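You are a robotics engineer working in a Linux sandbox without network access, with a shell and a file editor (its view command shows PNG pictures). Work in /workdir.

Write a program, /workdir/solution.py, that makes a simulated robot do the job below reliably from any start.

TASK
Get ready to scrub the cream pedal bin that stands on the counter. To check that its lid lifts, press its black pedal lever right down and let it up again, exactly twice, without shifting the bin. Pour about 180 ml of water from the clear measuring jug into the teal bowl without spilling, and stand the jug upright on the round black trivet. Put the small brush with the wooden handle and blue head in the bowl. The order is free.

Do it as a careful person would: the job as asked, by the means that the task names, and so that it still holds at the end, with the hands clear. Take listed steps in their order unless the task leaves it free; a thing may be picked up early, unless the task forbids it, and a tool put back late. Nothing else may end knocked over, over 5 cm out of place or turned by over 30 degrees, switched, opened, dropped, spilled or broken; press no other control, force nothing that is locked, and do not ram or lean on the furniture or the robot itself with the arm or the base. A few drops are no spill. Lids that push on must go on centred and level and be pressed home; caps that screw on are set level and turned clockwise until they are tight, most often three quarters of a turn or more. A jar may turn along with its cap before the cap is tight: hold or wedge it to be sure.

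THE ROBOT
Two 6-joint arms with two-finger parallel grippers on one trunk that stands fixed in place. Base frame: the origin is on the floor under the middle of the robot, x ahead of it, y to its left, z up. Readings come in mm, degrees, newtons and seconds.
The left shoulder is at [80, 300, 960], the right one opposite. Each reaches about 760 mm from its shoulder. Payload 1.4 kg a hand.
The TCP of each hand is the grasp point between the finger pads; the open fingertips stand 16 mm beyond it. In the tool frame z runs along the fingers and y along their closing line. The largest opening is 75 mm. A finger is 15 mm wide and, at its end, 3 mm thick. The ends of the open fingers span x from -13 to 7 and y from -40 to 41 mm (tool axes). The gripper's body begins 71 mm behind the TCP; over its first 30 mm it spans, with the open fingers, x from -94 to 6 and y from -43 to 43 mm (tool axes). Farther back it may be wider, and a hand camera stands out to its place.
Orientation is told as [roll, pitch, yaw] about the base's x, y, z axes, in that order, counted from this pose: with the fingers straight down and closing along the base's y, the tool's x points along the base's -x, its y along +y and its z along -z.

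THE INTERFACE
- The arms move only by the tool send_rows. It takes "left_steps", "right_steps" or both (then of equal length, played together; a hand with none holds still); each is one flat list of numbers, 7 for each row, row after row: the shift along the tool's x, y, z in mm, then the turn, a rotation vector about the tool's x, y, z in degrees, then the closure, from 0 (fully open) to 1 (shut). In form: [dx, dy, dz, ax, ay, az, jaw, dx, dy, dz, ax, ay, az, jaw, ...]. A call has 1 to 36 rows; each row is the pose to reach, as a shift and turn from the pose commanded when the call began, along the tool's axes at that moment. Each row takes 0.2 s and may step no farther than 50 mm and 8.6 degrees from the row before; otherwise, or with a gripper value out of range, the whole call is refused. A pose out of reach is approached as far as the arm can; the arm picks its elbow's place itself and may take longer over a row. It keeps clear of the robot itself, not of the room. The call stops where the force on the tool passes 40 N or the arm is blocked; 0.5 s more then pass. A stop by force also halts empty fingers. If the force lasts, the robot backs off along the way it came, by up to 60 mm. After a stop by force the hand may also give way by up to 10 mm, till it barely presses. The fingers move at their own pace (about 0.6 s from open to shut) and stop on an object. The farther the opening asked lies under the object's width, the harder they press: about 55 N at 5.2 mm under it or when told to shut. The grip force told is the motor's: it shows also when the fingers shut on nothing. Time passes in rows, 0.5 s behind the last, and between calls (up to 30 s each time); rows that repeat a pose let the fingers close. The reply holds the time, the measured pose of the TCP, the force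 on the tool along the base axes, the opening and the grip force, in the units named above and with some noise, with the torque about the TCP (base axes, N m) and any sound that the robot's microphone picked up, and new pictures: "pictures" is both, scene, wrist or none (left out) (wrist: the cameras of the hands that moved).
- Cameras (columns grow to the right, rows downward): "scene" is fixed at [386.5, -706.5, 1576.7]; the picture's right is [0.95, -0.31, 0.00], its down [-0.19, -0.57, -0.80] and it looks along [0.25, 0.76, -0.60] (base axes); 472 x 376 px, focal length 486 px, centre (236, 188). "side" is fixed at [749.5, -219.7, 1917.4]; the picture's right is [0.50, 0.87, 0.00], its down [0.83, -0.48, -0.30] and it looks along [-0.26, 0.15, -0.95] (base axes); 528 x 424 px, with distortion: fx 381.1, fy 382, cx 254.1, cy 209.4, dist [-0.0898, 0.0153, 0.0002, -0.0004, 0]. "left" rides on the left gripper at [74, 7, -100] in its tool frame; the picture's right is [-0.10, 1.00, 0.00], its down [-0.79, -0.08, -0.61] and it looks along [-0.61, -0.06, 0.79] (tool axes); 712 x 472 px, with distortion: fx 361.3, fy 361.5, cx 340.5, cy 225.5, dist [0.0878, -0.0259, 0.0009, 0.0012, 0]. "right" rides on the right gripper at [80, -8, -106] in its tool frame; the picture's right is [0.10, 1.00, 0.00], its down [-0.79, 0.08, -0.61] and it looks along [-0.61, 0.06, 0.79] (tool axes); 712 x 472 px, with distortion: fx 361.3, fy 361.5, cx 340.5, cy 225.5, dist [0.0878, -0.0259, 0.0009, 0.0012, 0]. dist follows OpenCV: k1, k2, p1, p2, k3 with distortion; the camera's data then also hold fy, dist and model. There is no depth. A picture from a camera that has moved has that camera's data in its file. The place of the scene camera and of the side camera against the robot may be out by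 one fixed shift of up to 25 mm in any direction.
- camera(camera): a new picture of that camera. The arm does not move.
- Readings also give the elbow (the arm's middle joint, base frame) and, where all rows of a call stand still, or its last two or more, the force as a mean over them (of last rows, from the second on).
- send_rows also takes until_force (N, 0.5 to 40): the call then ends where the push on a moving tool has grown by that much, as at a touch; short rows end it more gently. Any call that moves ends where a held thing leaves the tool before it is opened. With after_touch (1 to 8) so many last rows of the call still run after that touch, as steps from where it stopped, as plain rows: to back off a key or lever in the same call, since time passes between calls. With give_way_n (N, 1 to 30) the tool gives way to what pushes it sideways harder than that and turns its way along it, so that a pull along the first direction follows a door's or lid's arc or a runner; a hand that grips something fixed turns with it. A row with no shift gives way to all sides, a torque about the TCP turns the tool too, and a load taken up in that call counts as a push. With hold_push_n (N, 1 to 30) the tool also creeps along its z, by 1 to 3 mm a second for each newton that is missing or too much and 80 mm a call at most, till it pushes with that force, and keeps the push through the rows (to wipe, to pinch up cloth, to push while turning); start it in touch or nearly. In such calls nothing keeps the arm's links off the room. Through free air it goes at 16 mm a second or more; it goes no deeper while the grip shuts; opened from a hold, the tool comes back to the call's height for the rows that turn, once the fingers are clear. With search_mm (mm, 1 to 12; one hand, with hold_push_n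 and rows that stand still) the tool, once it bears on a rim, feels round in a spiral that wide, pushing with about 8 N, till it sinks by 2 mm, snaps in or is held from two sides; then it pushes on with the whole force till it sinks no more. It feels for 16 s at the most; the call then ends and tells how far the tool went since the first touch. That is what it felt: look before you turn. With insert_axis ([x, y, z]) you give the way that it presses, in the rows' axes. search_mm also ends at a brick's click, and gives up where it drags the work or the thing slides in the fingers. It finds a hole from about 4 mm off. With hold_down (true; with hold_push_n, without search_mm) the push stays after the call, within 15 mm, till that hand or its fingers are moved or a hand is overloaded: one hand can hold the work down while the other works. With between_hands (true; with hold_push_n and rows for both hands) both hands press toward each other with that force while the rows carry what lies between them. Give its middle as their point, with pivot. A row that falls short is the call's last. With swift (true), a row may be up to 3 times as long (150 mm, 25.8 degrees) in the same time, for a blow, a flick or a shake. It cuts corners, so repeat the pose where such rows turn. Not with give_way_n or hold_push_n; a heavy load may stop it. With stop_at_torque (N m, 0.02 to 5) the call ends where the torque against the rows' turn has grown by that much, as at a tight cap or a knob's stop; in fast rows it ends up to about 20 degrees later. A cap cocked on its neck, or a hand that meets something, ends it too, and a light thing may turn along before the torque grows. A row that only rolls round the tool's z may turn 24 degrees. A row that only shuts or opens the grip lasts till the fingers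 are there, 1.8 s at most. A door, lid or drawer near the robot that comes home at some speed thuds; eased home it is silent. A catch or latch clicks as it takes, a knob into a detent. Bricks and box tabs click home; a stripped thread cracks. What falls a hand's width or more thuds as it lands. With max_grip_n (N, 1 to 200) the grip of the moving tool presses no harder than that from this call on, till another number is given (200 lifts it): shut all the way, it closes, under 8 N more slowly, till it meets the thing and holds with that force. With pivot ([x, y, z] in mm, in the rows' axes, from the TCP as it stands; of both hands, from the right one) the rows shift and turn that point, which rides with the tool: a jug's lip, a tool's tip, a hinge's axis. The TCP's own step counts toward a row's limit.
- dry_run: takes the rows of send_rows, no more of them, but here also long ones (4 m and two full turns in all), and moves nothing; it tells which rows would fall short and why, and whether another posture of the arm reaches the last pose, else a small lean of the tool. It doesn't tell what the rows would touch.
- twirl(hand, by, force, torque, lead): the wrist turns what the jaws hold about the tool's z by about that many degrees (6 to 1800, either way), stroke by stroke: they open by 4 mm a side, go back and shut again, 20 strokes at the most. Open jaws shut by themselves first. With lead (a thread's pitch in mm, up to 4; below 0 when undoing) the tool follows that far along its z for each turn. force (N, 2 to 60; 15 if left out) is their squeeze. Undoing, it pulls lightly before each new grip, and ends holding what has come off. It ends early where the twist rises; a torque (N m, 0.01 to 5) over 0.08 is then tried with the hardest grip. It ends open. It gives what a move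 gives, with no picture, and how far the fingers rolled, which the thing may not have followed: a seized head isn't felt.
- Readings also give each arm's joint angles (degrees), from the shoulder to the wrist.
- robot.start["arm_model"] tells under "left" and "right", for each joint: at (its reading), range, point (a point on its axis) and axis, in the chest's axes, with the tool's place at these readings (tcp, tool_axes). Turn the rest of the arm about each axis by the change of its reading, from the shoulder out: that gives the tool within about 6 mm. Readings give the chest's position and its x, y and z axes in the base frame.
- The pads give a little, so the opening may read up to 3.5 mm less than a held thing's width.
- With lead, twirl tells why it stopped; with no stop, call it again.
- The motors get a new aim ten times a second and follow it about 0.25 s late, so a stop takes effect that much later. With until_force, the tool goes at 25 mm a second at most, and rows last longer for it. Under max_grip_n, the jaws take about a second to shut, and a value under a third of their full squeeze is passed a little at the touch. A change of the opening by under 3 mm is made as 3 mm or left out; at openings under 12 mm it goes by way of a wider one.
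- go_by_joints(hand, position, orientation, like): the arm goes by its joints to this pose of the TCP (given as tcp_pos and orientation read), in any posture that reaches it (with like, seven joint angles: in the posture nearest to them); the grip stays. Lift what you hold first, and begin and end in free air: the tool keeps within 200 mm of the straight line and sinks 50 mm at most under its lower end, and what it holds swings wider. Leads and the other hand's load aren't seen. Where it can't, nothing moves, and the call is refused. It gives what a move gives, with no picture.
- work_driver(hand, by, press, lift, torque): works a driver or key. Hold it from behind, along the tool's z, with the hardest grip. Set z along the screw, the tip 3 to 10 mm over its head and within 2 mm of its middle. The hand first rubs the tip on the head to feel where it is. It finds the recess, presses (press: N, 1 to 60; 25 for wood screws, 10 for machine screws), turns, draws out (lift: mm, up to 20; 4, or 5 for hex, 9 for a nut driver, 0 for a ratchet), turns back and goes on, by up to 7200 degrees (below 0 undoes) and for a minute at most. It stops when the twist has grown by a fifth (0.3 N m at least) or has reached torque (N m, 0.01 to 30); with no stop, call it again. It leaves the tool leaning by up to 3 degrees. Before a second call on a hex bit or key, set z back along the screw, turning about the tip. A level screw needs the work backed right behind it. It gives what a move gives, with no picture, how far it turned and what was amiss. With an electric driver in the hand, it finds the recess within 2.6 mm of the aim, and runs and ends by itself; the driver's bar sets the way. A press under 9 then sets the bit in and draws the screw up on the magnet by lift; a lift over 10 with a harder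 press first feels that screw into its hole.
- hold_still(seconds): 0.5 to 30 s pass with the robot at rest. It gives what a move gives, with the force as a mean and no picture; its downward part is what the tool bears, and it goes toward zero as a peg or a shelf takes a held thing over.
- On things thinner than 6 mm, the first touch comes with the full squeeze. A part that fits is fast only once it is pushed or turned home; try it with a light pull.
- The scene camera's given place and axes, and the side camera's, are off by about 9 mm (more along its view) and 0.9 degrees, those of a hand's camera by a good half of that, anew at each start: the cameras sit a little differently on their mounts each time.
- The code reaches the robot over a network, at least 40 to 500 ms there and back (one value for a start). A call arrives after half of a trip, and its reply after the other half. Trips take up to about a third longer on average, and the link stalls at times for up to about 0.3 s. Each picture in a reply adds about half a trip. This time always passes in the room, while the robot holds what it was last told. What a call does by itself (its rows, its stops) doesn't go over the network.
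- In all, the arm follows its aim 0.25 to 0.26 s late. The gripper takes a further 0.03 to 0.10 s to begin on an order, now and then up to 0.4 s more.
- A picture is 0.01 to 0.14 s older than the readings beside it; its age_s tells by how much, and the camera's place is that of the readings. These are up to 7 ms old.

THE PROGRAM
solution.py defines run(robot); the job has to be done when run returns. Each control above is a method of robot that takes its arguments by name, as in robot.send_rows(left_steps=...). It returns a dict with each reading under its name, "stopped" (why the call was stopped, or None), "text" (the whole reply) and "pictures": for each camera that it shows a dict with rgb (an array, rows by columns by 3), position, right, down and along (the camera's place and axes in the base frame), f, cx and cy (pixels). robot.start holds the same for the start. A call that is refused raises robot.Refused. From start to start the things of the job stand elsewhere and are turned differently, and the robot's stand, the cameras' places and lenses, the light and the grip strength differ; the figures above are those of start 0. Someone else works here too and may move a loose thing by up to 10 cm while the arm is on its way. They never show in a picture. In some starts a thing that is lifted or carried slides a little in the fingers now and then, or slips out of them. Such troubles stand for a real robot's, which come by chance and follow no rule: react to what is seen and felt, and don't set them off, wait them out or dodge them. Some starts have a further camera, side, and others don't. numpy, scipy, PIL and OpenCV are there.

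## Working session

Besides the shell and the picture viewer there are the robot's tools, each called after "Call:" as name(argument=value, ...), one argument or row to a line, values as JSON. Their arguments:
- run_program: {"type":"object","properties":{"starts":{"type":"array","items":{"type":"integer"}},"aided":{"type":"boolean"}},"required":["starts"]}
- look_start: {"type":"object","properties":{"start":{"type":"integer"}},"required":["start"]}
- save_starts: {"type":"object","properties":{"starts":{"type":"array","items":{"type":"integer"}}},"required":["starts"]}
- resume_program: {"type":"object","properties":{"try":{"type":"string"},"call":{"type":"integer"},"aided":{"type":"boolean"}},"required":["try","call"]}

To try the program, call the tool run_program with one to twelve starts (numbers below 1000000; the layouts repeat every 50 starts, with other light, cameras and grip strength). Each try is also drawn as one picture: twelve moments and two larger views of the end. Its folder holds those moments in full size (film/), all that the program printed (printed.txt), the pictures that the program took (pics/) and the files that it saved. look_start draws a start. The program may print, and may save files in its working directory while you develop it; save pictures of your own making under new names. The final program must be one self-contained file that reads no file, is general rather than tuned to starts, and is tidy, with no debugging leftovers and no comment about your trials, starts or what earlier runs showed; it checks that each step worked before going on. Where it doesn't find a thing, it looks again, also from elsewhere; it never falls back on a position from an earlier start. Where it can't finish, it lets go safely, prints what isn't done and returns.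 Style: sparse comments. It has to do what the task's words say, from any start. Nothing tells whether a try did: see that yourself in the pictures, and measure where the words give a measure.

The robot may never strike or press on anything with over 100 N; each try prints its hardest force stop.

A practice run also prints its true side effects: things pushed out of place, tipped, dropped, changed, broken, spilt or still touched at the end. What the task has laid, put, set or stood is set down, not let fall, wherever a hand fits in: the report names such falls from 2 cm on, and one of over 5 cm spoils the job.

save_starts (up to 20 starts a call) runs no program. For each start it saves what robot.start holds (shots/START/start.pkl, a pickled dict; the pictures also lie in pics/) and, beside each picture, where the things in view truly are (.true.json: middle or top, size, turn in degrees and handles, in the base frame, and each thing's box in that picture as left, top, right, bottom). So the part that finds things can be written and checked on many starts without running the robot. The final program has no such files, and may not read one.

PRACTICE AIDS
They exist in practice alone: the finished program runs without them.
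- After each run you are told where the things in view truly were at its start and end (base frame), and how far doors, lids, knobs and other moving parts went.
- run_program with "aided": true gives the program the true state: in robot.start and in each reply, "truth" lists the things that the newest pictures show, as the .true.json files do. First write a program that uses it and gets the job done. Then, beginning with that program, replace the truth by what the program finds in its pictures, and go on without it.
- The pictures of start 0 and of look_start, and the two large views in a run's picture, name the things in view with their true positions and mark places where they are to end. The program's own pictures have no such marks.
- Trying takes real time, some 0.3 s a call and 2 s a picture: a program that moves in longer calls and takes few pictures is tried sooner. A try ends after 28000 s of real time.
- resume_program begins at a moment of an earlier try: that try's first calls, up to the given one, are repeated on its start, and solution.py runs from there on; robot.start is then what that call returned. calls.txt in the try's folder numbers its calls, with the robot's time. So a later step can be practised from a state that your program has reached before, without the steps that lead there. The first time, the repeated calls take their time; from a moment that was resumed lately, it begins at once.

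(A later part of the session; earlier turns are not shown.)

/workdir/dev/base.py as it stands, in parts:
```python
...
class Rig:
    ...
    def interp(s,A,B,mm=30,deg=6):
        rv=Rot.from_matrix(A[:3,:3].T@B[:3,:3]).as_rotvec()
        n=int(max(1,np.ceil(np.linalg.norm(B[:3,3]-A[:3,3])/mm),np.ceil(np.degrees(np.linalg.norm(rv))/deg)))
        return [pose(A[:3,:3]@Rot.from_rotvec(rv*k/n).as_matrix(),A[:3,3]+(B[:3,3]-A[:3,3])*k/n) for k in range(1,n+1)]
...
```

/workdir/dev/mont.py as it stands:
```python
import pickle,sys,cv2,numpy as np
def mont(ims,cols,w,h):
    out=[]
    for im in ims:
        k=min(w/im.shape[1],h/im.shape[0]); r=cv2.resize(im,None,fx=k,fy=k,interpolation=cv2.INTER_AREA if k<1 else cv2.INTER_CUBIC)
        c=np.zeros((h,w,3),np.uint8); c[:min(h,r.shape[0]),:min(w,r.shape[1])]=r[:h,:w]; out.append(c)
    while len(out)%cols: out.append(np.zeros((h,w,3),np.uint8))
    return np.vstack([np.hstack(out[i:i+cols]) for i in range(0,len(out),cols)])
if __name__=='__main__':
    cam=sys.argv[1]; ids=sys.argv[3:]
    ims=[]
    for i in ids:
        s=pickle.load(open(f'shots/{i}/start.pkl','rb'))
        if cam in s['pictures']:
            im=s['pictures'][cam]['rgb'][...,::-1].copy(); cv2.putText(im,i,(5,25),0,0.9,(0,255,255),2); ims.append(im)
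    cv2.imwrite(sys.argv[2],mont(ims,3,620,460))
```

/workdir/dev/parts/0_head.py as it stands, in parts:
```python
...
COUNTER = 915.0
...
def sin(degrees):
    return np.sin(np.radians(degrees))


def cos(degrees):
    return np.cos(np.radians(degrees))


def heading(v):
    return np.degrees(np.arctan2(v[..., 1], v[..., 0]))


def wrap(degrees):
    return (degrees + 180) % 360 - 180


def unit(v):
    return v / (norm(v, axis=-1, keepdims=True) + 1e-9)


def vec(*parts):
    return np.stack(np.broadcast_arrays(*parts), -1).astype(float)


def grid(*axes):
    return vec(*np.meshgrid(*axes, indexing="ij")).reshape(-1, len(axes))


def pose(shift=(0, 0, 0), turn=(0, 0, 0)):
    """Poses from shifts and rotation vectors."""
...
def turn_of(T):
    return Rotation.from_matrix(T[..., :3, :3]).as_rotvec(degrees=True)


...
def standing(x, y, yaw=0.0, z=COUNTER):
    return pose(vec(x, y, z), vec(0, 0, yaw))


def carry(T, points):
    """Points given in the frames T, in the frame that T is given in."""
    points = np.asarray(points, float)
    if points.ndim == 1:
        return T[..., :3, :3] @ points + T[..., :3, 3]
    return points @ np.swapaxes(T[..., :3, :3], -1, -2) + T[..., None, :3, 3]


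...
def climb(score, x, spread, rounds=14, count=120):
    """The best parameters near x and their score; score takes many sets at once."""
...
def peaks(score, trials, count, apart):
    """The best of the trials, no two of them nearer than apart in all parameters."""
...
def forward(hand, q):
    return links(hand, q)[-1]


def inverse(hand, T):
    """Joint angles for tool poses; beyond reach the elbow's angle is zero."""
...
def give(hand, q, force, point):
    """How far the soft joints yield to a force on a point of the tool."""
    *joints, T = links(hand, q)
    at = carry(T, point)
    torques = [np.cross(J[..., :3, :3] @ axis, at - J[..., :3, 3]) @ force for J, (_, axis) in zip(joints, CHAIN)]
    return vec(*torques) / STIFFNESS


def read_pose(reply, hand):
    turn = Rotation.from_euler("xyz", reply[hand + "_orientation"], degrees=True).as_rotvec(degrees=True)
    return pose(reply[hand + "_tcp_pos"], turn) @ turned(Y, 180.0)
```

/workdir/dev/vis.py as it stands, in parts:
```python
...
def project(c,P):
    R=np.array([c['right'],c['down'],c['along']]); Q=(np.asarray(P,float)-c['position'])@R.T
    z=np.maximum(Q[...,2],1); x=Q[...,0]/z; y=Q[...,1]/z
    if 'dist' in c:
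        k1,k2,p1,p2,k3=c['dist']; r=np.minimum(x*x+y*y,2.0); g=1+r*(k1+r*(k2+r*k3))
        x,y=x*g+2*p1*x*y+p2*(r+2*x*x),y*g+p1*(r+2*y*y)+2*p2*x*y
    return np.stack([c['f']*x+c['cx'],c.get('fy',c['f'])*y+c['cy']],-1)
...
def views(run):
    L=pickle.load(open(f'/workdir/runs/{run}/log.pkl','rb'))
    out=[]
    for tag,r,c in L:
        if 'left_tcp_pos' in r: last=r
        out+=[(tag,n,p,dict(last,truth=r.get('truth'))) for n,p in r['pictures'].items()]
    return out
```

```bash
cd /workdir/dev
python3 - <<'E'
s=open('parts/0_head.py').read()
s=s.replace('''def read_pose(''','''def droop(q):
    """What the hand's own weight adds to the joints' angles, unseen by the motors."""
    return vec(0, 1.7, -1.4, 0.9, 0.3, 0) * give("left", q, -Z, (-44, 0, -110))


def read_pose(''')
open('parts/0_head.py','w').write(s)
E
cat > parts/1_view.py <<'E'

# ---------------------------------------------------------------- pictures

# The open right hand as its own camera sees it, in the tool frame; the left is its mirror image.
HAND_OUTLINE = (
    [(-24.3, -58.3, -68.1), (3.8, -61.8, -68.1), (5.9, -60.4, -62.5), (5.7, -60.4, -51), (7, -58.6, -47.4),
     (6.6, -44.2, -12), (6.3, -39.6, 15.7), (4.7, -37.4, 16.6), (-5.5, -37.4, 16.7), (-19.1, -37.5, 1.9),
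     (-41.1, -37.8, -33.4)],
    [(7.4, -24.5, -63.2), (7.6, -5.7, -63.3), (5.8, -3.2, -63.2), (3.2, -2, -63.2), (1.3, -2.3, -69.4)],
    [(0.6, -1.5, -69.7), (0.5, 18.8, -69.7)],
    [(-51.1, 37.6, -45.7), (-19.1, 37.5, 1.3), (-5.5, 37.4, 16.7), (4.7, 37.5, 16.6), (6.2, 39.5, 15.7),
     (6.7, 44.1, -12), (7.8, 60.2, -54), (8.1, 60, -62), (-36, 59.9, -62.1)])
FINGER = np.array([(6, 0, 17), (-6, 0, 17), (7, 2, 16), (8, 23, -50), (8, 24, -70), (8, 0, -70), (-19, 0, 2),
                   (-67, 0, -70), (-67, 23, -70)], float)
PALM = grid((-90, 8), (-62, 62), (-110, -63))


def sample(image, pixels):
    flat = np.clip(pixels, -9, 9999).reshape(-1, pixels.shape[-2], 2).astype(np.float32)
    return cv2.remap(image, flat, None, cv2.INTER_LINEAR).reshape(pixels.shape[:-1] + image.shape[2:])


def line(corners, step=4.0):
    """Points along a line through the corners, each with a second point that gives its direction."""
    corners = np.asarray(corners, float)
    run = np.r_[0, np.cumsum(norm(np.diff(corners, axis=0), axis=1))]
    count = max(1, round(run[-1] / step))
    at = (np.arange(count) + 0.5) * run[-1] / count + vec(0, 0.1)[:, None]
    return vec(*(np.interp(at, run, part) for part in corners.T))


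def lines(*parts):
    return np.concatenate(parts, -2)


class View:
    """A picture with its camera's pose T."""

    def __init__(self, picture):
        self.rgb = np.ascontiguousarray(picture["rgb"], np.uint8)
        self.focal = vec(picture["f"], picture.get("fy", picture["f"]))
        self.centre = vec(picture["cx"], picture["cy"])
        self.dist = np.array(picture.get("dist", np.zeros(5)), float)
        axes = Rotation.from_matrix(vec(picture["right"], picture["down"], picture["along"]))
        self.T = pose(picture["position"], axes.as_rotvec(degrees=True))
        self.free = np.ones(self.rgb.shape[:2], np.float32)
        self.blurred = {}

    @property
    def eye(self):
        return self.T[:3, 3]

    def project(self, points, T=None):
        p = carry(inv(self.T if T is None else T), points)
        depth = np.maximum(p[..., 2], 1.0)
        x, y = p[..., 0] / depth, p[..., 1] / depth
        k1, k2, p1, p2, k3 = self.dist
        r = np.minimum(x * x + y * y, 2.0)
        gain = 1 + r * (k1 + r * (k2 + r * k3)) + np.clip(2 * (p1 * y + p2 * x), -0.1, 0.1)
        return vec(x * gain + p2 * r, y * gain + p1 * r) * self.focal + self.centre

    def rays(self, pixels):
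        flat = ((pixels - self.centre) / self.focal).reshape(-1, 1, 2)
        flat = cv2.undistortPointsIter(flat, np.eye(3), self.dist, None, None, (3, 20, 1e-7))[:, 0]
        return vec(flat[:, 0], flat[:, 1], 1)

    def hide(self, points, T=None):
        """Leave out what lies behind the hull of these points."""
        hull = cv2.convexHull(np.clip(self.project(points, T), -4000, 4000).round().astype(np.int32))
        cv2.fillConvexPoly(self.free, hull, 0)
        cv2.polylines(self.free, [hull], True, 0, 7)

    def shows(self, points):
        return sample(self.free, self.project(points))

    @cached_property
    def features(self):
        grey = cv2.cvtColor(self.rgb, cv2.COLOR_RGB2GRAY)
        grey = (255 * (grey / max(grey.max(), 1)) ** 0.7).astype(np.uint8)
        sift = cv2.SIFT_create(2000, contrastThreshold=0.012)
        keys, marks = sift.detectAndCompute(grey, self.free.astype(np.uint8))
        if len(keys) < 2:
            return np.ones((2, 3)), np.zeros((2, 128), np.float32)
        return self.rays(np.array([key.pt for key in keys])), np.sqrt(marks / marks.sum(1, keepdims=True))

    @cached_property
    def edges(self):
        """Edge directions as doubled angles, so that speckle cancels; faint edges count like strong ones."""
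        image = cv2.GaussianBlur(np.sqrt(self.rgb + np.float32(10)), (0, 0), 0.7)
        across, down = cv2.Scharr(image, -1, 1, 0), cv2.Scharr(image, -1, 0, 1)
        power = (across ** 2 + down ** 2).sum(2)
        scale = power + cv2.GaussianBlur(power, (0, 0), 3) + 3 * np.percentile(power, 20) + 0.1
        field = np.dstack([(down ** 2 - across ** 2).sum(2), -2 * (across * down).sum(2)])
        return (field * (self.free / scale)[..., None]).astype(np.float32)

    def follows(self, outline, blur):
        """How well the picture's edges run along each point of an outline, from -1 to 1."""
        if blur not in self.blurred:
            self.blurred[blur] = cv2.GaussianBlur(self.edges, (0, 0), blur)
        here, ahead = self.project(outline)
        way, edge = unit(ahead - here), sample(self.blurred[blur], here)
        return edge[..., 0] * (way[..., 0] ** 2 - way[..., 1] ** 2) + edge[..., 1] * 2 * way[..., 0] * way[..., 1]


def matches(a, b, most=80):
    """The rays of two views toward the same spots."""
    (rays_a, marks_a), (rays_b, marks_b) = a.features, b.features
    likeness = marks_a @ marks_b.T
    index, partner = np.arange(len(likeness)), likeness.argmax(1)
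    first, mutual = likeness[index, partner], likeness.max(0)[partner]
    likeness[index, partner] = 0
    good = (first == mutual) & (1 - first < 0.65 * (1 - likeness.max(1)))
    pairs = np.stack([rays_a[good], rays_b[partner[good]]], 1)
    if len(pairs) < 20:
        return pairs[:0]
    _, fits = cv2.findEssentialMat(pairs[:, 0, :2].copy(), pairs[:, 1, :2].copy(), np.eye(3), cv2.RANSAC, 0.999, 0.003)
    if fits is None or fits.sum() < 15:
        return pairs[:0]
    return np.random.default_rng(0).permutation(pairs[fits[:, 0] > 0])[:most]


class Ties:
    """Spots seen in pairs of views; most of them lie on the counter."""

    def __init__(self, views, pairs):
        found = [matches(views[a], views[b]) for a, b in pairs]
        self.rays = np.concatenate(found)
        self.views = np.repeat(pairs, [len(rays) for rays in found], axis=0)

    def errors(self, cameras, on_counter=True):
        """In about pixels: how far the rays pass each other, and how far they meet off the counter."""
        T = cameras[self.views]
        rays = unit(np.einsum("nkij,nkj->nki", T[..., :3, :3], self.rays))
        (a, b), (eye_a, eye_b) = np.swapaxes(rays, 0, 1), np.swapaxes(T[..., :3, 3], 0, 1)
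        normal_a, normal_b = np.cross(eye_b - eye_a, a), np.cross(eye_b - eye_a, b)
        passing = (normal_a * b).sum(1) / np.sqrt((normal_a ** 2 + normal_b ** 2).sum(1) + 1)
        if not on_counter:
            return 500 * passing
        spot = eye_a + a * ((COUNTER - eye_a[:, 2]) / np.minimum(a[:, 2], -0.01))[:, None]
        height = (np.cross(unit(spot - eye_b), b) * unit(normal_b)).sum(1)
        return 500 * np.r_[passing, 0.7 * height * np.clip(-10 * a[:, 2] - 1, 0, 1)]


def fit_mount(hand, views, mount):
    """The camera's true pose on the hand, from the outline of the open fingers."""
    side = 1 if hand == "right" else -1
    outline = (lines(*map(line, HAND_OUTLINE)) * vec(1, side, 1))[::side]
    mean = np.log(np.mean([view.rgb for view in views], (0, 3)) + 15).astype(np.float32)

    def contrast(x, image, reach):
        here, ahead = (views[0].project(points, mount @ pose(x[:, :3], x[:, 3:])) for points in outline)
        out = reach * unit(ahead - here)[..., ::-1] * vec(1, -1)
        outer, inner = sample(image, here + out), sample(image, here - out)
        steps = np.where(np.minimum(outer, inner) < 2.7, 0.4, np.tanh(1.5 * (outer - inner)))
        return steps.mean(1) - 0.003 * (x[:, 3:] ** 2).sum(1)

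    rough = cv2.GaussianBlur(mean, (0, 0), 4)
    trials = grid(np.arange(-15, 16, 3), np.arange(-15, 16, 3), np.arange(-32, 33, 4), 0, 0, 0)
    x = peaks(lambda x: contrast(x, rough, 7), trials, 1, 1)[0]
    for reach in (4, 1):
        image = cv2.GaussianBlur(mean, (0, 0), 0.7 * reach)
        x, score = climb(lambda x: contrast(x, image, reach), x, (0.4 * reach, 0.4 * reach, 0.6 * reach, 0.3, 0.3, 0.3), 20)
    return mount @ pose(x[:3], x[3:]) if score > 0.15 else mount
E
cat > lib.py <<'E'
import glob,pickle,sys,time
for _f in sorted(glob.glob('/workdir/dev/parts/*.py')): exec(compile(open(_f).read(),_f,'exec'))
from mont import mont
np.set_printoptions(precision=1,suppress=True,linewidth=200)
def load(run,tags=None):
    out=[]
    for tag,r,c in pickle.load(open(f'/workdir/runs/{run}/log.pkl','rb')):
        if 'left_tcp_pos' in r: last=r
        for n,p in r['pictures'].items():
            if n in('left','right') and (tags is None or tag in tags) and tag!='start':
                v=View(p); v.hand=n; v.tag=tag; v.truth={x['name']:x for x in r.get('truth',[]) if 'centre' in x}; out.append(v)
                v.joints=inverse(n,read_pose(last,n)); v.mount=inv(read_pose(last,n))@v.T; v.width=last[n+'_width']
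    return out
def hide_hand(v):
    for s in(1,-1): v.hide((FINGER+v.width/2*Y)*vec(1,s,1),v.mount)
    v.hide(PALM,v.mount)
def cal(n):
    V=load(f'004_start{n}',['move']); C=pickle.load(open(f'/workdir/dev/cal_004_start{n}.pkl','rb'))[1]; M=pickle.load(open('/workdir/dev/ties.pkl','rb'))[n][3]
    for v,c,m in zip(V,C,M): v.T=c; v.mount=m; hide_hand(v)
    return V
def start_truth(n):
    import json
    t={}
    for c in('scene','side'):
        for x in json.load(open(f'/workdir/shots/{n%50}/pics/000_{c}.true.json'))['things']:
            t[x['name']]=dict(x,centre=x.get('centre',x.get('top')))
    j=t['measuring jug']; az=wrap(j['yaw']+180)
    return dict(jug=np.r_[np.array(j['centre'][:2])+16.5*vec(cos(az),sin(az)),az],bowl=np.array(t['teal bowl']['centre'][:2]),trivet=np.r_[t['trivet']['centre'][:2],t['trivet']['yaw']],brush=np.r_[t['pastry brush']['centre'][:2],t['pastry brush']['yaw']],bin=np.array(t['pedal']['centre'][:2])+[150,0])
def rect(v,P):
    uv=np.clip(v.project(P),-9,9999).astype(np.float32); return cv2.remap(v.rgb[...,::-1].copy(),uv[...,0],uv[...,1],cv2.INTER_CUBIC)
def dots(im,uv,col=(0,255,255),k=1):
    for u in np.clip(((uv.reshape(-1,2)+.5)*k-.5),-5000,5000): cv2.circle(im,(int(u[0]*16),int(u[1]*16)),12,col,-1,cv2.LINE_AA,4)
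def crop(v,pts,w=620,h=410,draw=True,pad=12,gamma=0.75,extra=None):
    uv=v.project(pts.reshape(-1,3)); lo=np.clip(uv.min(0)-pad,0,[690,450]); hi=np.clip(uv.max(0)+pad,lo+20,[711,471]); k=min(w/(hi-lo)[0],h/(hi-lo)[1]); c=(lo+hi)/2
    A=np.array([[-k,0,w/2+k*c[0]],[0,-k,h/2+k*c[1]]]); im=cv2.warpAffine((255*(v.rgb[...,::-1]/255)**gamma).astype(np.uint8),A,(w,h),flags=cv2.INTER_CUBIC)
    if draw: dots(im,uv@A[:,:2].T+A[:,2])
    if extra is not None: dots(im,v.project(extra.reshape(-1,3))@A[:,:2].T+A[:,2],(0,0,255))
    return im
def plane(v,o,a,b,ra,rb,k=4,tick=10,gamma=.75):
    A,B=np.meshgrid(np.arange(*ra,1/k),np.arange(rb[1],rb[0],-1/k)); im=rect(v,o+A[...,None]*a+B[...,None]*b); im=(255*(im/255)**gamma).astype(np.uint8)
    for x in range(ra[0],ra[1],tick):
        for y in range(rb[0],rb[1],tick): cv2.circle(im,(int((x-ra[0])*k),int((rb[1]-y)*k)),2 if x%50==0 and y%50==0 else 1,(0,0,255) if x==0 or y==0 else (0,255,255),-1)
    return im
def save(ims,cols=3,w=620,h=410,name='a'): cv2.imwrite(f'/workdir/view/{name}.png',mont(ims,cols,w,h))
E
cat > t7.py <<'E'
from lib import *
np.set_printoptions(precision=2)
for n in (0,5,8,2):
    V=load(f'004_start{n}',['move']); M=pickle.load(open('/workdir/dev/ties.pkl','rb'))[n][3]
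    for h in('left','right'):
        I=[i for i,v in enumerate(V) if v.hand==h][:7]; t=time.time()
        m=fit_mount(h,[V[i] for i in I],V[I[0]].mount); D=M[I[0]]@inv(m); print(n,h,D[:3,3],turn_of(D),round(time.time()-t,1))
E
python3 t7.py
cat > t8.py <<'E'
from lib import *
ims=[]
for n in (5,0,2):
    V=cal(n); J=start_truth(n)['jug']; o=vec(J[0],J[1],915); u=vec(cos(J[2]),sin(J[2]),0)
    box=carry(standing(*J),grid(np.linspace(-105,72,8),[0],np.linspace(0,145,8)))
    sc=[(v.shows(box).mean()**2/norm(v.eye-o)*(1-abs(unit(v.eye-o)@u))) for v in V]
    for i in np.argsort(sc)[::-1][:2]:
        ims.append(plane(V[i],o,u,Z,(-120,90),(-20,170),k=4)); print(n,i,carry(inv(standing(*J)),V[i].eye))
save(ims[:4],2,840,760)
E
python3 t8.py
```

```text
0 left [-0.01  0.    0.05] [0.07 0.09 0.07] 0.2
0 right [-0.05 -0.11 -0.05] [ 0.07 -0.06 -0.08] 0.2
5 left [-0.02  0.06  0.03] [0.07 0.07 0.16] 0.2
5 right [ 0.03 -0.04  0.07] [-0.06  0.14 -0.14] 0.2
8 left [-0.01  0.01  0.03] [0.07 0.03 0.08] 0.2
8 right [ 0.   -0.02 -0.01] [-0.01  0.02  0.01] 0.2
2 left [-0.04  0.08  0.  ] [0.02 0.02 0.11] 0.2
2 right [ 0.02 -0.    0.01] [-0.    0.06  0.  ] 0.2
5 12 [ -51.9 -258.9  117.6]
5 11 [ -85.4 -293.6  145. ]
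0 9 [-14.8 376.5 196.8]
0 17 [-126.1  226.4  118.6]
2 21 [-114.3  242.9  128.2]
2 22 [-114.2  275.9  190. ]
```

View /workdir/view/a.png

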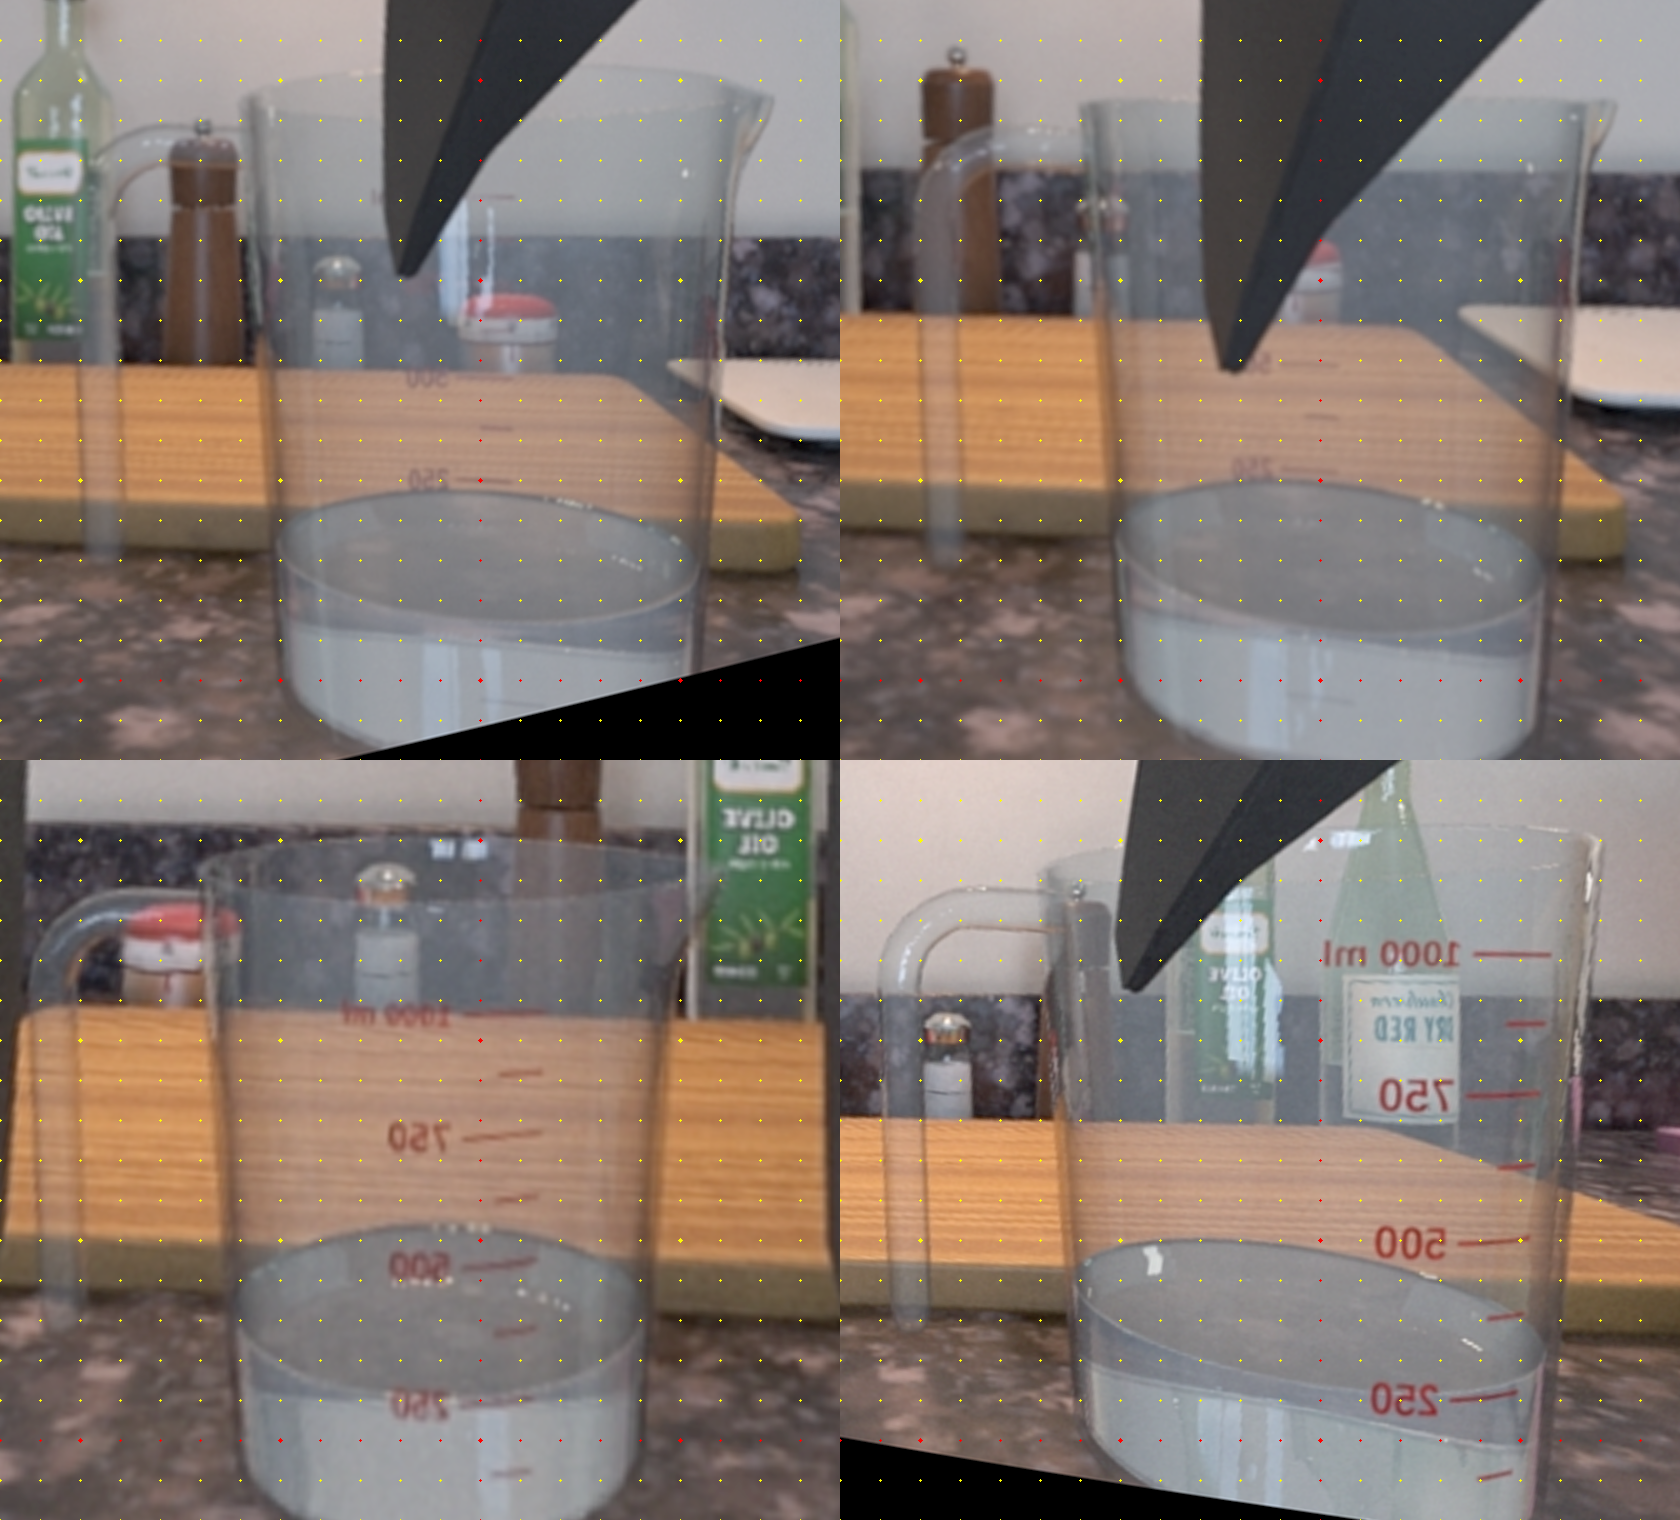

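```bash
cd /workdir/dev && cat > parts/2_shapes.py <<'E'

# ------------------------------------------------------------------ things

def ring(radius, height, count=48, start=0.0, span=360.0):
    """A level circle or arc as an outline; the arguments may be arrays."""
    radius, height, start = (np.asarray(v)[..., None] for v in np.broadcast_arrays(radius, height, start))
    angles = start + span * (np.arange(count) + 0.5) / count
    return np.stack([vec(radius * cos(a), radius * sin(a), height) for a in (angles, angles + 0.1)])


def flanks(profile, eye):
    """The two sides of a round body, given by an outline of (radius, height), as seen from eye."""
    (r, z), (r2, z2) = np.moveaxis(profile, -1, 1)
    eye = eye[..., None, :]
    half = np.degrees(np.arccos(np.clip((r + (r2 - r) / (z2 - z) * (eye[..., 2] - z)) / norm(eye[..., :2], axis=-1), -1, 1)))
    return lines(*(np.stack([vec(r * cos(a), r * sin(a), z), vec(r2 * cos(a), r2 * sin(a), z2)])
                   for a in (heading(eye) + half, heading(eye) - half)))
E
cat > t9.py <<'E'
from lib import *
np.set_printoptions(precision=2)
ims=[]
for n in (0,2,5,8):
    V=cal(n); J=start_truth(n)['jug']; o=vec(J[0],J[1],915)
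    V=[v for v in V if v.shows(o+grid([-40,0,40],[-40,0,40],[0,70,140])).mean()>0.4 and norm(v.eye-o)<560]
    def body(x,v):
        T=standing(x[:,0],x[:,1],J[2]); e=carry(inv(T),v.eye); z=np.linspace(10,120,20)+vec(0,.1)[:,None,None]
        prof=vec(x[:,2,None]+(x[:,3,None]-x[:,2,None])*z/145,z)
        return carry(T,lines(flanks(prof,e),ring(x[:,3],x[:,4],30,30,300)))
    x,s=climb(lambda x:sum(v.follows(body(x,v),2).mean(-1) for v in V),[J[0],J[1],51,60,145],[3,3,1,1,1])
    x,s=climb(lambda x:sum(v.follows(body(x,v),.6).mean(-1) for v in V),x,[1,1,1,1,1]); print(n,len(V),x[:2]-J[:2],x[2:],s/len(V))
    T=standing(x[0],x[1],J[2])
    R,H=np.meshgrid(np.arange(40,60,.25),np.arange(60,-6,-.25))
    for part in(0,180):
        sc=sum(v.follows(carry(T,ring(R.ravel(),H.ravel(),30,heading(carry(inv(T),v.eye))-80+part,160)),.5).mean(-1) for v in V).reshape(R.shape)/len(V)
        im=cv2.applyColorMap(np.clip(sc*700,0,255).astype(np.uint8),cv2.COLORMAP_JET); im=cv2.resize(im,None,fx=2.5,fy=2.5); im[::50,::5]=255; im[::5,::50]=255; ims.append(im)
        print('   ',part,[p for p in peaks(lambda g:sample(sc.astype(np.float32),vec((g[:,0]-40)*4,(60-g[:,1])*4)),vec(R,H).reshape(-1,2),3,[30,5])])
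    if n in(0,2):
        z=np.arange(5,140,.1); a=np.arange(76,84,1.); r=x[2]+(x[3]-x[2])*z/145
        P=carry(T,vec(r[:,None]*cos(a),r[:,None]*sin(a),z[:,None])); red=0
        for v in V:
            if norm(v.eye-o)<430:
                c=sample(v.rgb.astype(np.float32),v.project(P))+1; q=(np.log(c[...,0]/c[...,1])).mean(1); red=red+(q-cv2.blur(q,(1,41))[:,0])*v.shows(P).min(1)
        print('   marks',sorted(round(p[0],1) for p in peaks(lambda g:np.interp(g[:,0],z,red),z[:,None],8,9)))
save(ims,8,200,660)
E
python3 t9.py
```

```text
0 19 [-0.72 -9.9 ] [ 49.08  59.31 144.16] 0.2149224623574039
    0 [array([48.  ,  2.25]), array([41.75, -2.75]), array([47.25, 34.  ])]
    180 [array([48.25, 36.25]), array([58.75, 31.25]), array([40.  , 41.25])]
   marks [np.float64(11.8), np.float64(34.7), np.float64(46.7), np.float64(65.8), np.float64(79.5), np.float64(94.4), np.float64(106.8), np.float64(121.3)]
2 30 [-5.68 -9.33] [ 47.59  59.81 144.11] 0.17491643261584422
    0 [array([48.  ,  3.25]), array([42.  , -1.75]), array([46.25, 37.5 ])]
    180 [array([48.75, 39.5 ]), array([40. , 44.5]), array([58.75, 34.5 ])]
   marks [np.float64(19.1), np.float64(35.5), np.float64(51.1), np.float64(66.2), np.float64(80.2), np.float64(94.3), np.float64(107.7), np.float64(120.5)]
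5 14 [-1.44 -0.1 ] [ 48.05  60.21 145.47] 0.24781646860341203
    0 [array([47.5 ,  3.25]), array([41.  , -1.75]), array([46.25, 33.25])]
    180 [array([49.75, 35.25]), array([40.  , 40.25]), array([58.25, 30.25])]
8 29 [ 10.9  -13.98] [ 48.1   59.93 145.27] 0.22219823465345792
    0 [array([47.5 ,  2.75]), array([41.75, -2.25]), array([46.25, 34.75])]
    180 [array([52.  , 35.25]), array([41.25, 40.25]), array([40.  , 46.75])]
```

```bash
cd /workdir/dev
cat > t10.py <<'E'
from lib import *
np.set_printoptions(precision=2)
ims=[]
for n,h in ((5,'right'),(2,'right'),(2,'left'),(8,'left')):
    V=[v for v in cal(n) if v.hand==h]; S=start_truth(n); B=S['bowl']
    f=lambda x,b:sum(v.follows(carry(standing(x[:,0],x[:,1]),ring(x[:,2],x[:,3],80)),b).mean(-1) for v in V)
    x,s=climb(lambda x:f(x,3),[*B,78,67],[6,6,.1,.1]); x,s=climb(lambda x:f(x,.6),x,[1,1,1,1]); print(n,h,x-[*B,0,0],s/len(V))
    o=vec(x[0],x[1],915)
    if n==2:
        sc=[v.shows(o+grid([-70,0,70],[-70,0,70],[0,60])).mean()**3*(1-unit(v.eye-o)[2])/norm(v.eye-o) for v in V]; v=V[np.argmax(sc)]
        u=unit(np.cross(Z,v.eye-o)); ims.append(plane(v,o,u,Z,(-90,90),(-50,110),k=4.5))
    if n==2 and h=='right':
        for key,z,ra,rb,k in(('trivet',18,(-100,100),(-100,100),4),('brush',8,(-120,120),(-40,40),3.5)):
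            b=S[key]; T=standing(b[0]+x[0]-B[0],b[1]+x[1]-B[1],b[2],915+z)
            sc=[v.shows(carry(T,grid(np.linspace(*ra,5),np.linspace(*rb,5),0))).mean()**3*unit(v.eye-T[:3,3])[2]/norm(v.eye-T[:3,3]) for v in V]
            I=np.argsort(sc)[::-1]
            ims.append(np.vstack([plane(V[i],T[:3,3],T[:3,0],T[:3,1],ra,rb,k=k) for i in (I[:1] if key=='trivet' else I[[0,3,6]])]))
save(ims,2,840,840)
E
python3 t10.py
```

```text
5 right [-0.85 -3.77 77.16 66.09] 0.3427351413625315
2 right [ -3.27 -10.5   76.51  65.33] 0.3196128927084427
2 left [11.72  2.   76.76 66.05] 0.5165894908574421
8 left [ 2.56 -3.41 78.39 66.01] 0.47568391120056586
```

View /workdir/view/a.png

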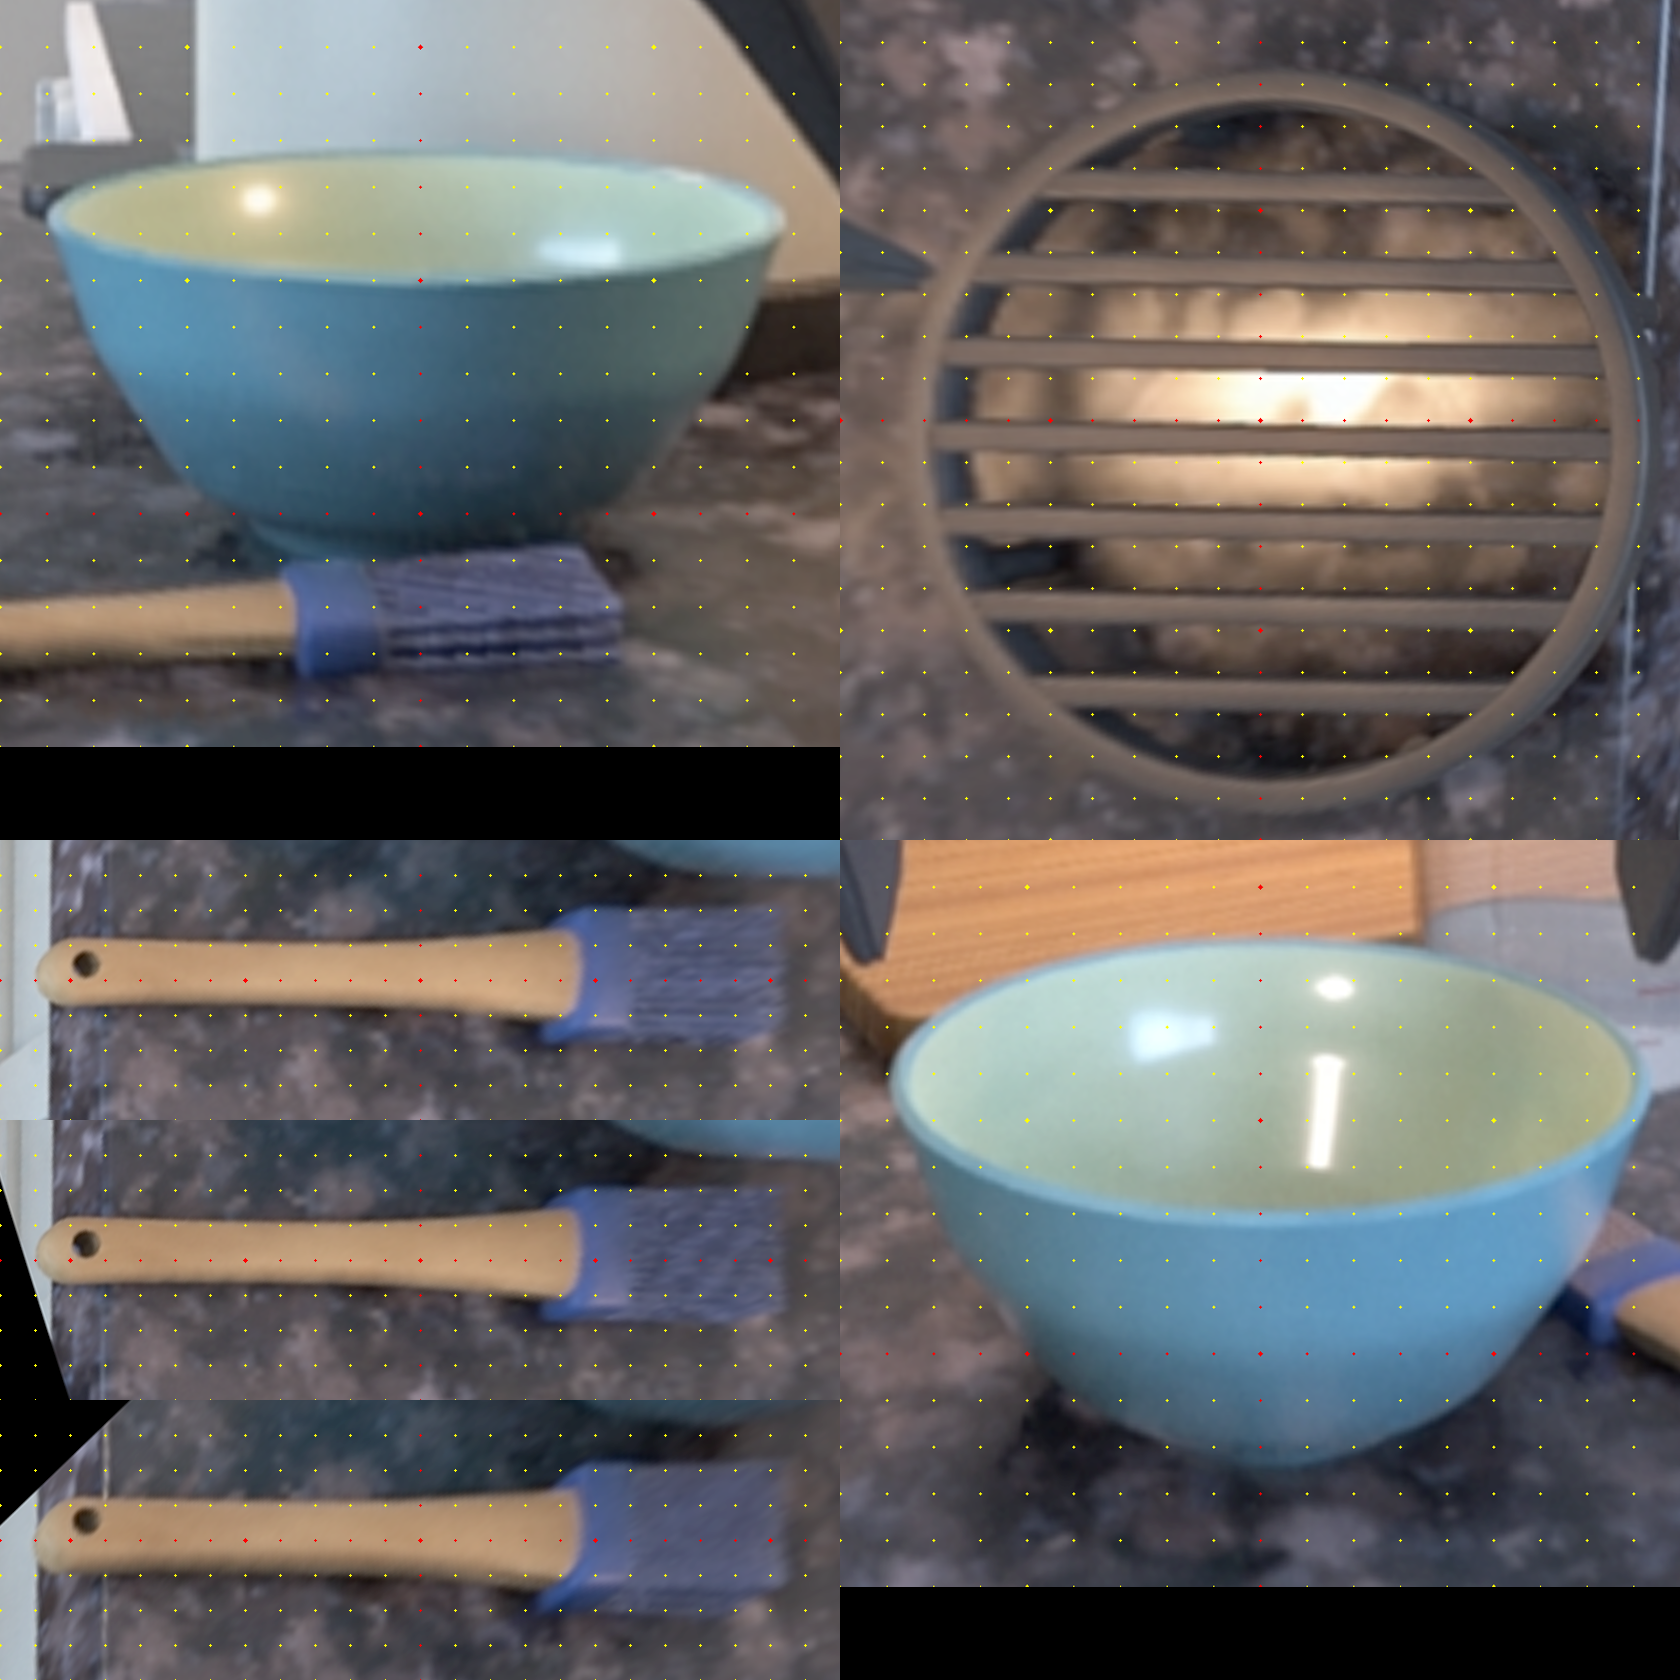

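```bash
cd /workdir/dev
cat > t11.py <<'E'
from lib import *
np.set_printoptions(precision=2)
L=pickle.load(open('../runs/006_start0/log.pkl','rb'))
for tag,r,c in L:
    if 'left_tcp_pos' in r: last=r
    if 'side' in r['pictures'] and tag[0]=='p' and tag!='pre':
        j=[x for x in r['truth'] if x['name']=='measuring jug'][0]; print(tag,last['t'],{k:v for k,v in j.items() if k not in('name','size')})
V=[v for v in load('006_start0') if v.hand=='left']; print([v.tag for v in V])
x0,C=pickle.load(open('cal_004_start0.pkl','rb')); M=pickle.load(open('ties.pkl','rb'))[0][3][-1]
ims=[]
for v in V:
    v.mount=M; v.T=forward('left',v.joints+x0[:6]+droop(v.joints))@M; hide_hand(v)
    if v.tag in('empty','flow64','p64','p70','p76','full'): ims.append(crop(v,carry(standing(630,-20),ring(79,66)[0]),930,520,draw=False,gamma=1.2))
save(ims,2,930,520)
E
python3 t11.py
```

```text
p55 38.5 {'centre': [651.0, -158.0, 1035.0], 'yaw': -74.0, 'tilt': 58, 'foot_top_z': [920.0, 1150.0], 'handles': [[662.0, -194.0, 1107.0]]}
p58 46.8 {'centre': [652.0, -156.0, 1038.0], 'yaw': -74.0, 'tilt': 61, 'foot_top_z': [924.0, 1152.0], 'handles': [[661.0, -187.0, 1112.0]]}
p61 55.0 {'centre': [651.0, -153.0, 1041.0], 'yaw': -74.0, 'tilt': 64, 'foot_top_z': [929.0, 1153.0], 'handles': [[660.0, -181.0, 1116.0]]}
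p64 63.3 {'centre': [651.0, -150.0, 1045.0], 'yaw': -73.0, 'tilt': 67, 'foot_top_z': [934.0, 1155.0], 'handles': [[659.0, -173.0, 1121.0]]}
p67 71.5 {'centre': [650.0, -145.0, 1048.0], 'yaw': -71.0, 'tilt': 70, 'foot_top_z': [939.0, 1156.0], 'handles': [[658.0, -165.0, 1126.0]]}
p70 79.8 {'centre': [651.0, -141.0, 1050.0], 'yaw': -70.0, 'tilt': 73, 'foot_top_z': [944.0, 1157.0], 'handles': [[658.0, -157.0, 1129.0]]}
p73 88.3 {'centre': [652.0, -137.0, 1053.0], 'yaw': -67.0, 'tilt': 76, 'foot_top_z': [949.0, 1157.0], 'handles': [[658.0, -148.0, 1133.0]]}
p76 96.4 {'centre': [651.0, -132.0, 1056.0], 'yaw': -64.0, 'tilt': 79, 'foot_top_z': [954.0, 1157.0], 'handles': [[657.0, -139.0, 1136.0]]}
p79 104.6 {'centre': [652.0, -127.0, 1058.0], 'yaw': -60.0, 'tilt': 82, 'foot_top_z': [960.0, 1156.0], 'handles': [[656.0, -130.0, 1138.0]]}
['empty', 'flow55', 'p55', 'flow58', 'p58', 'flow61', 'p61', 'flow64', 'p64', 'flow67', 'p67', 'flow70', 'p70', 'flow73', 'p73', 'flow76', 'p76', 'flow79', 'p79', 'full']
```

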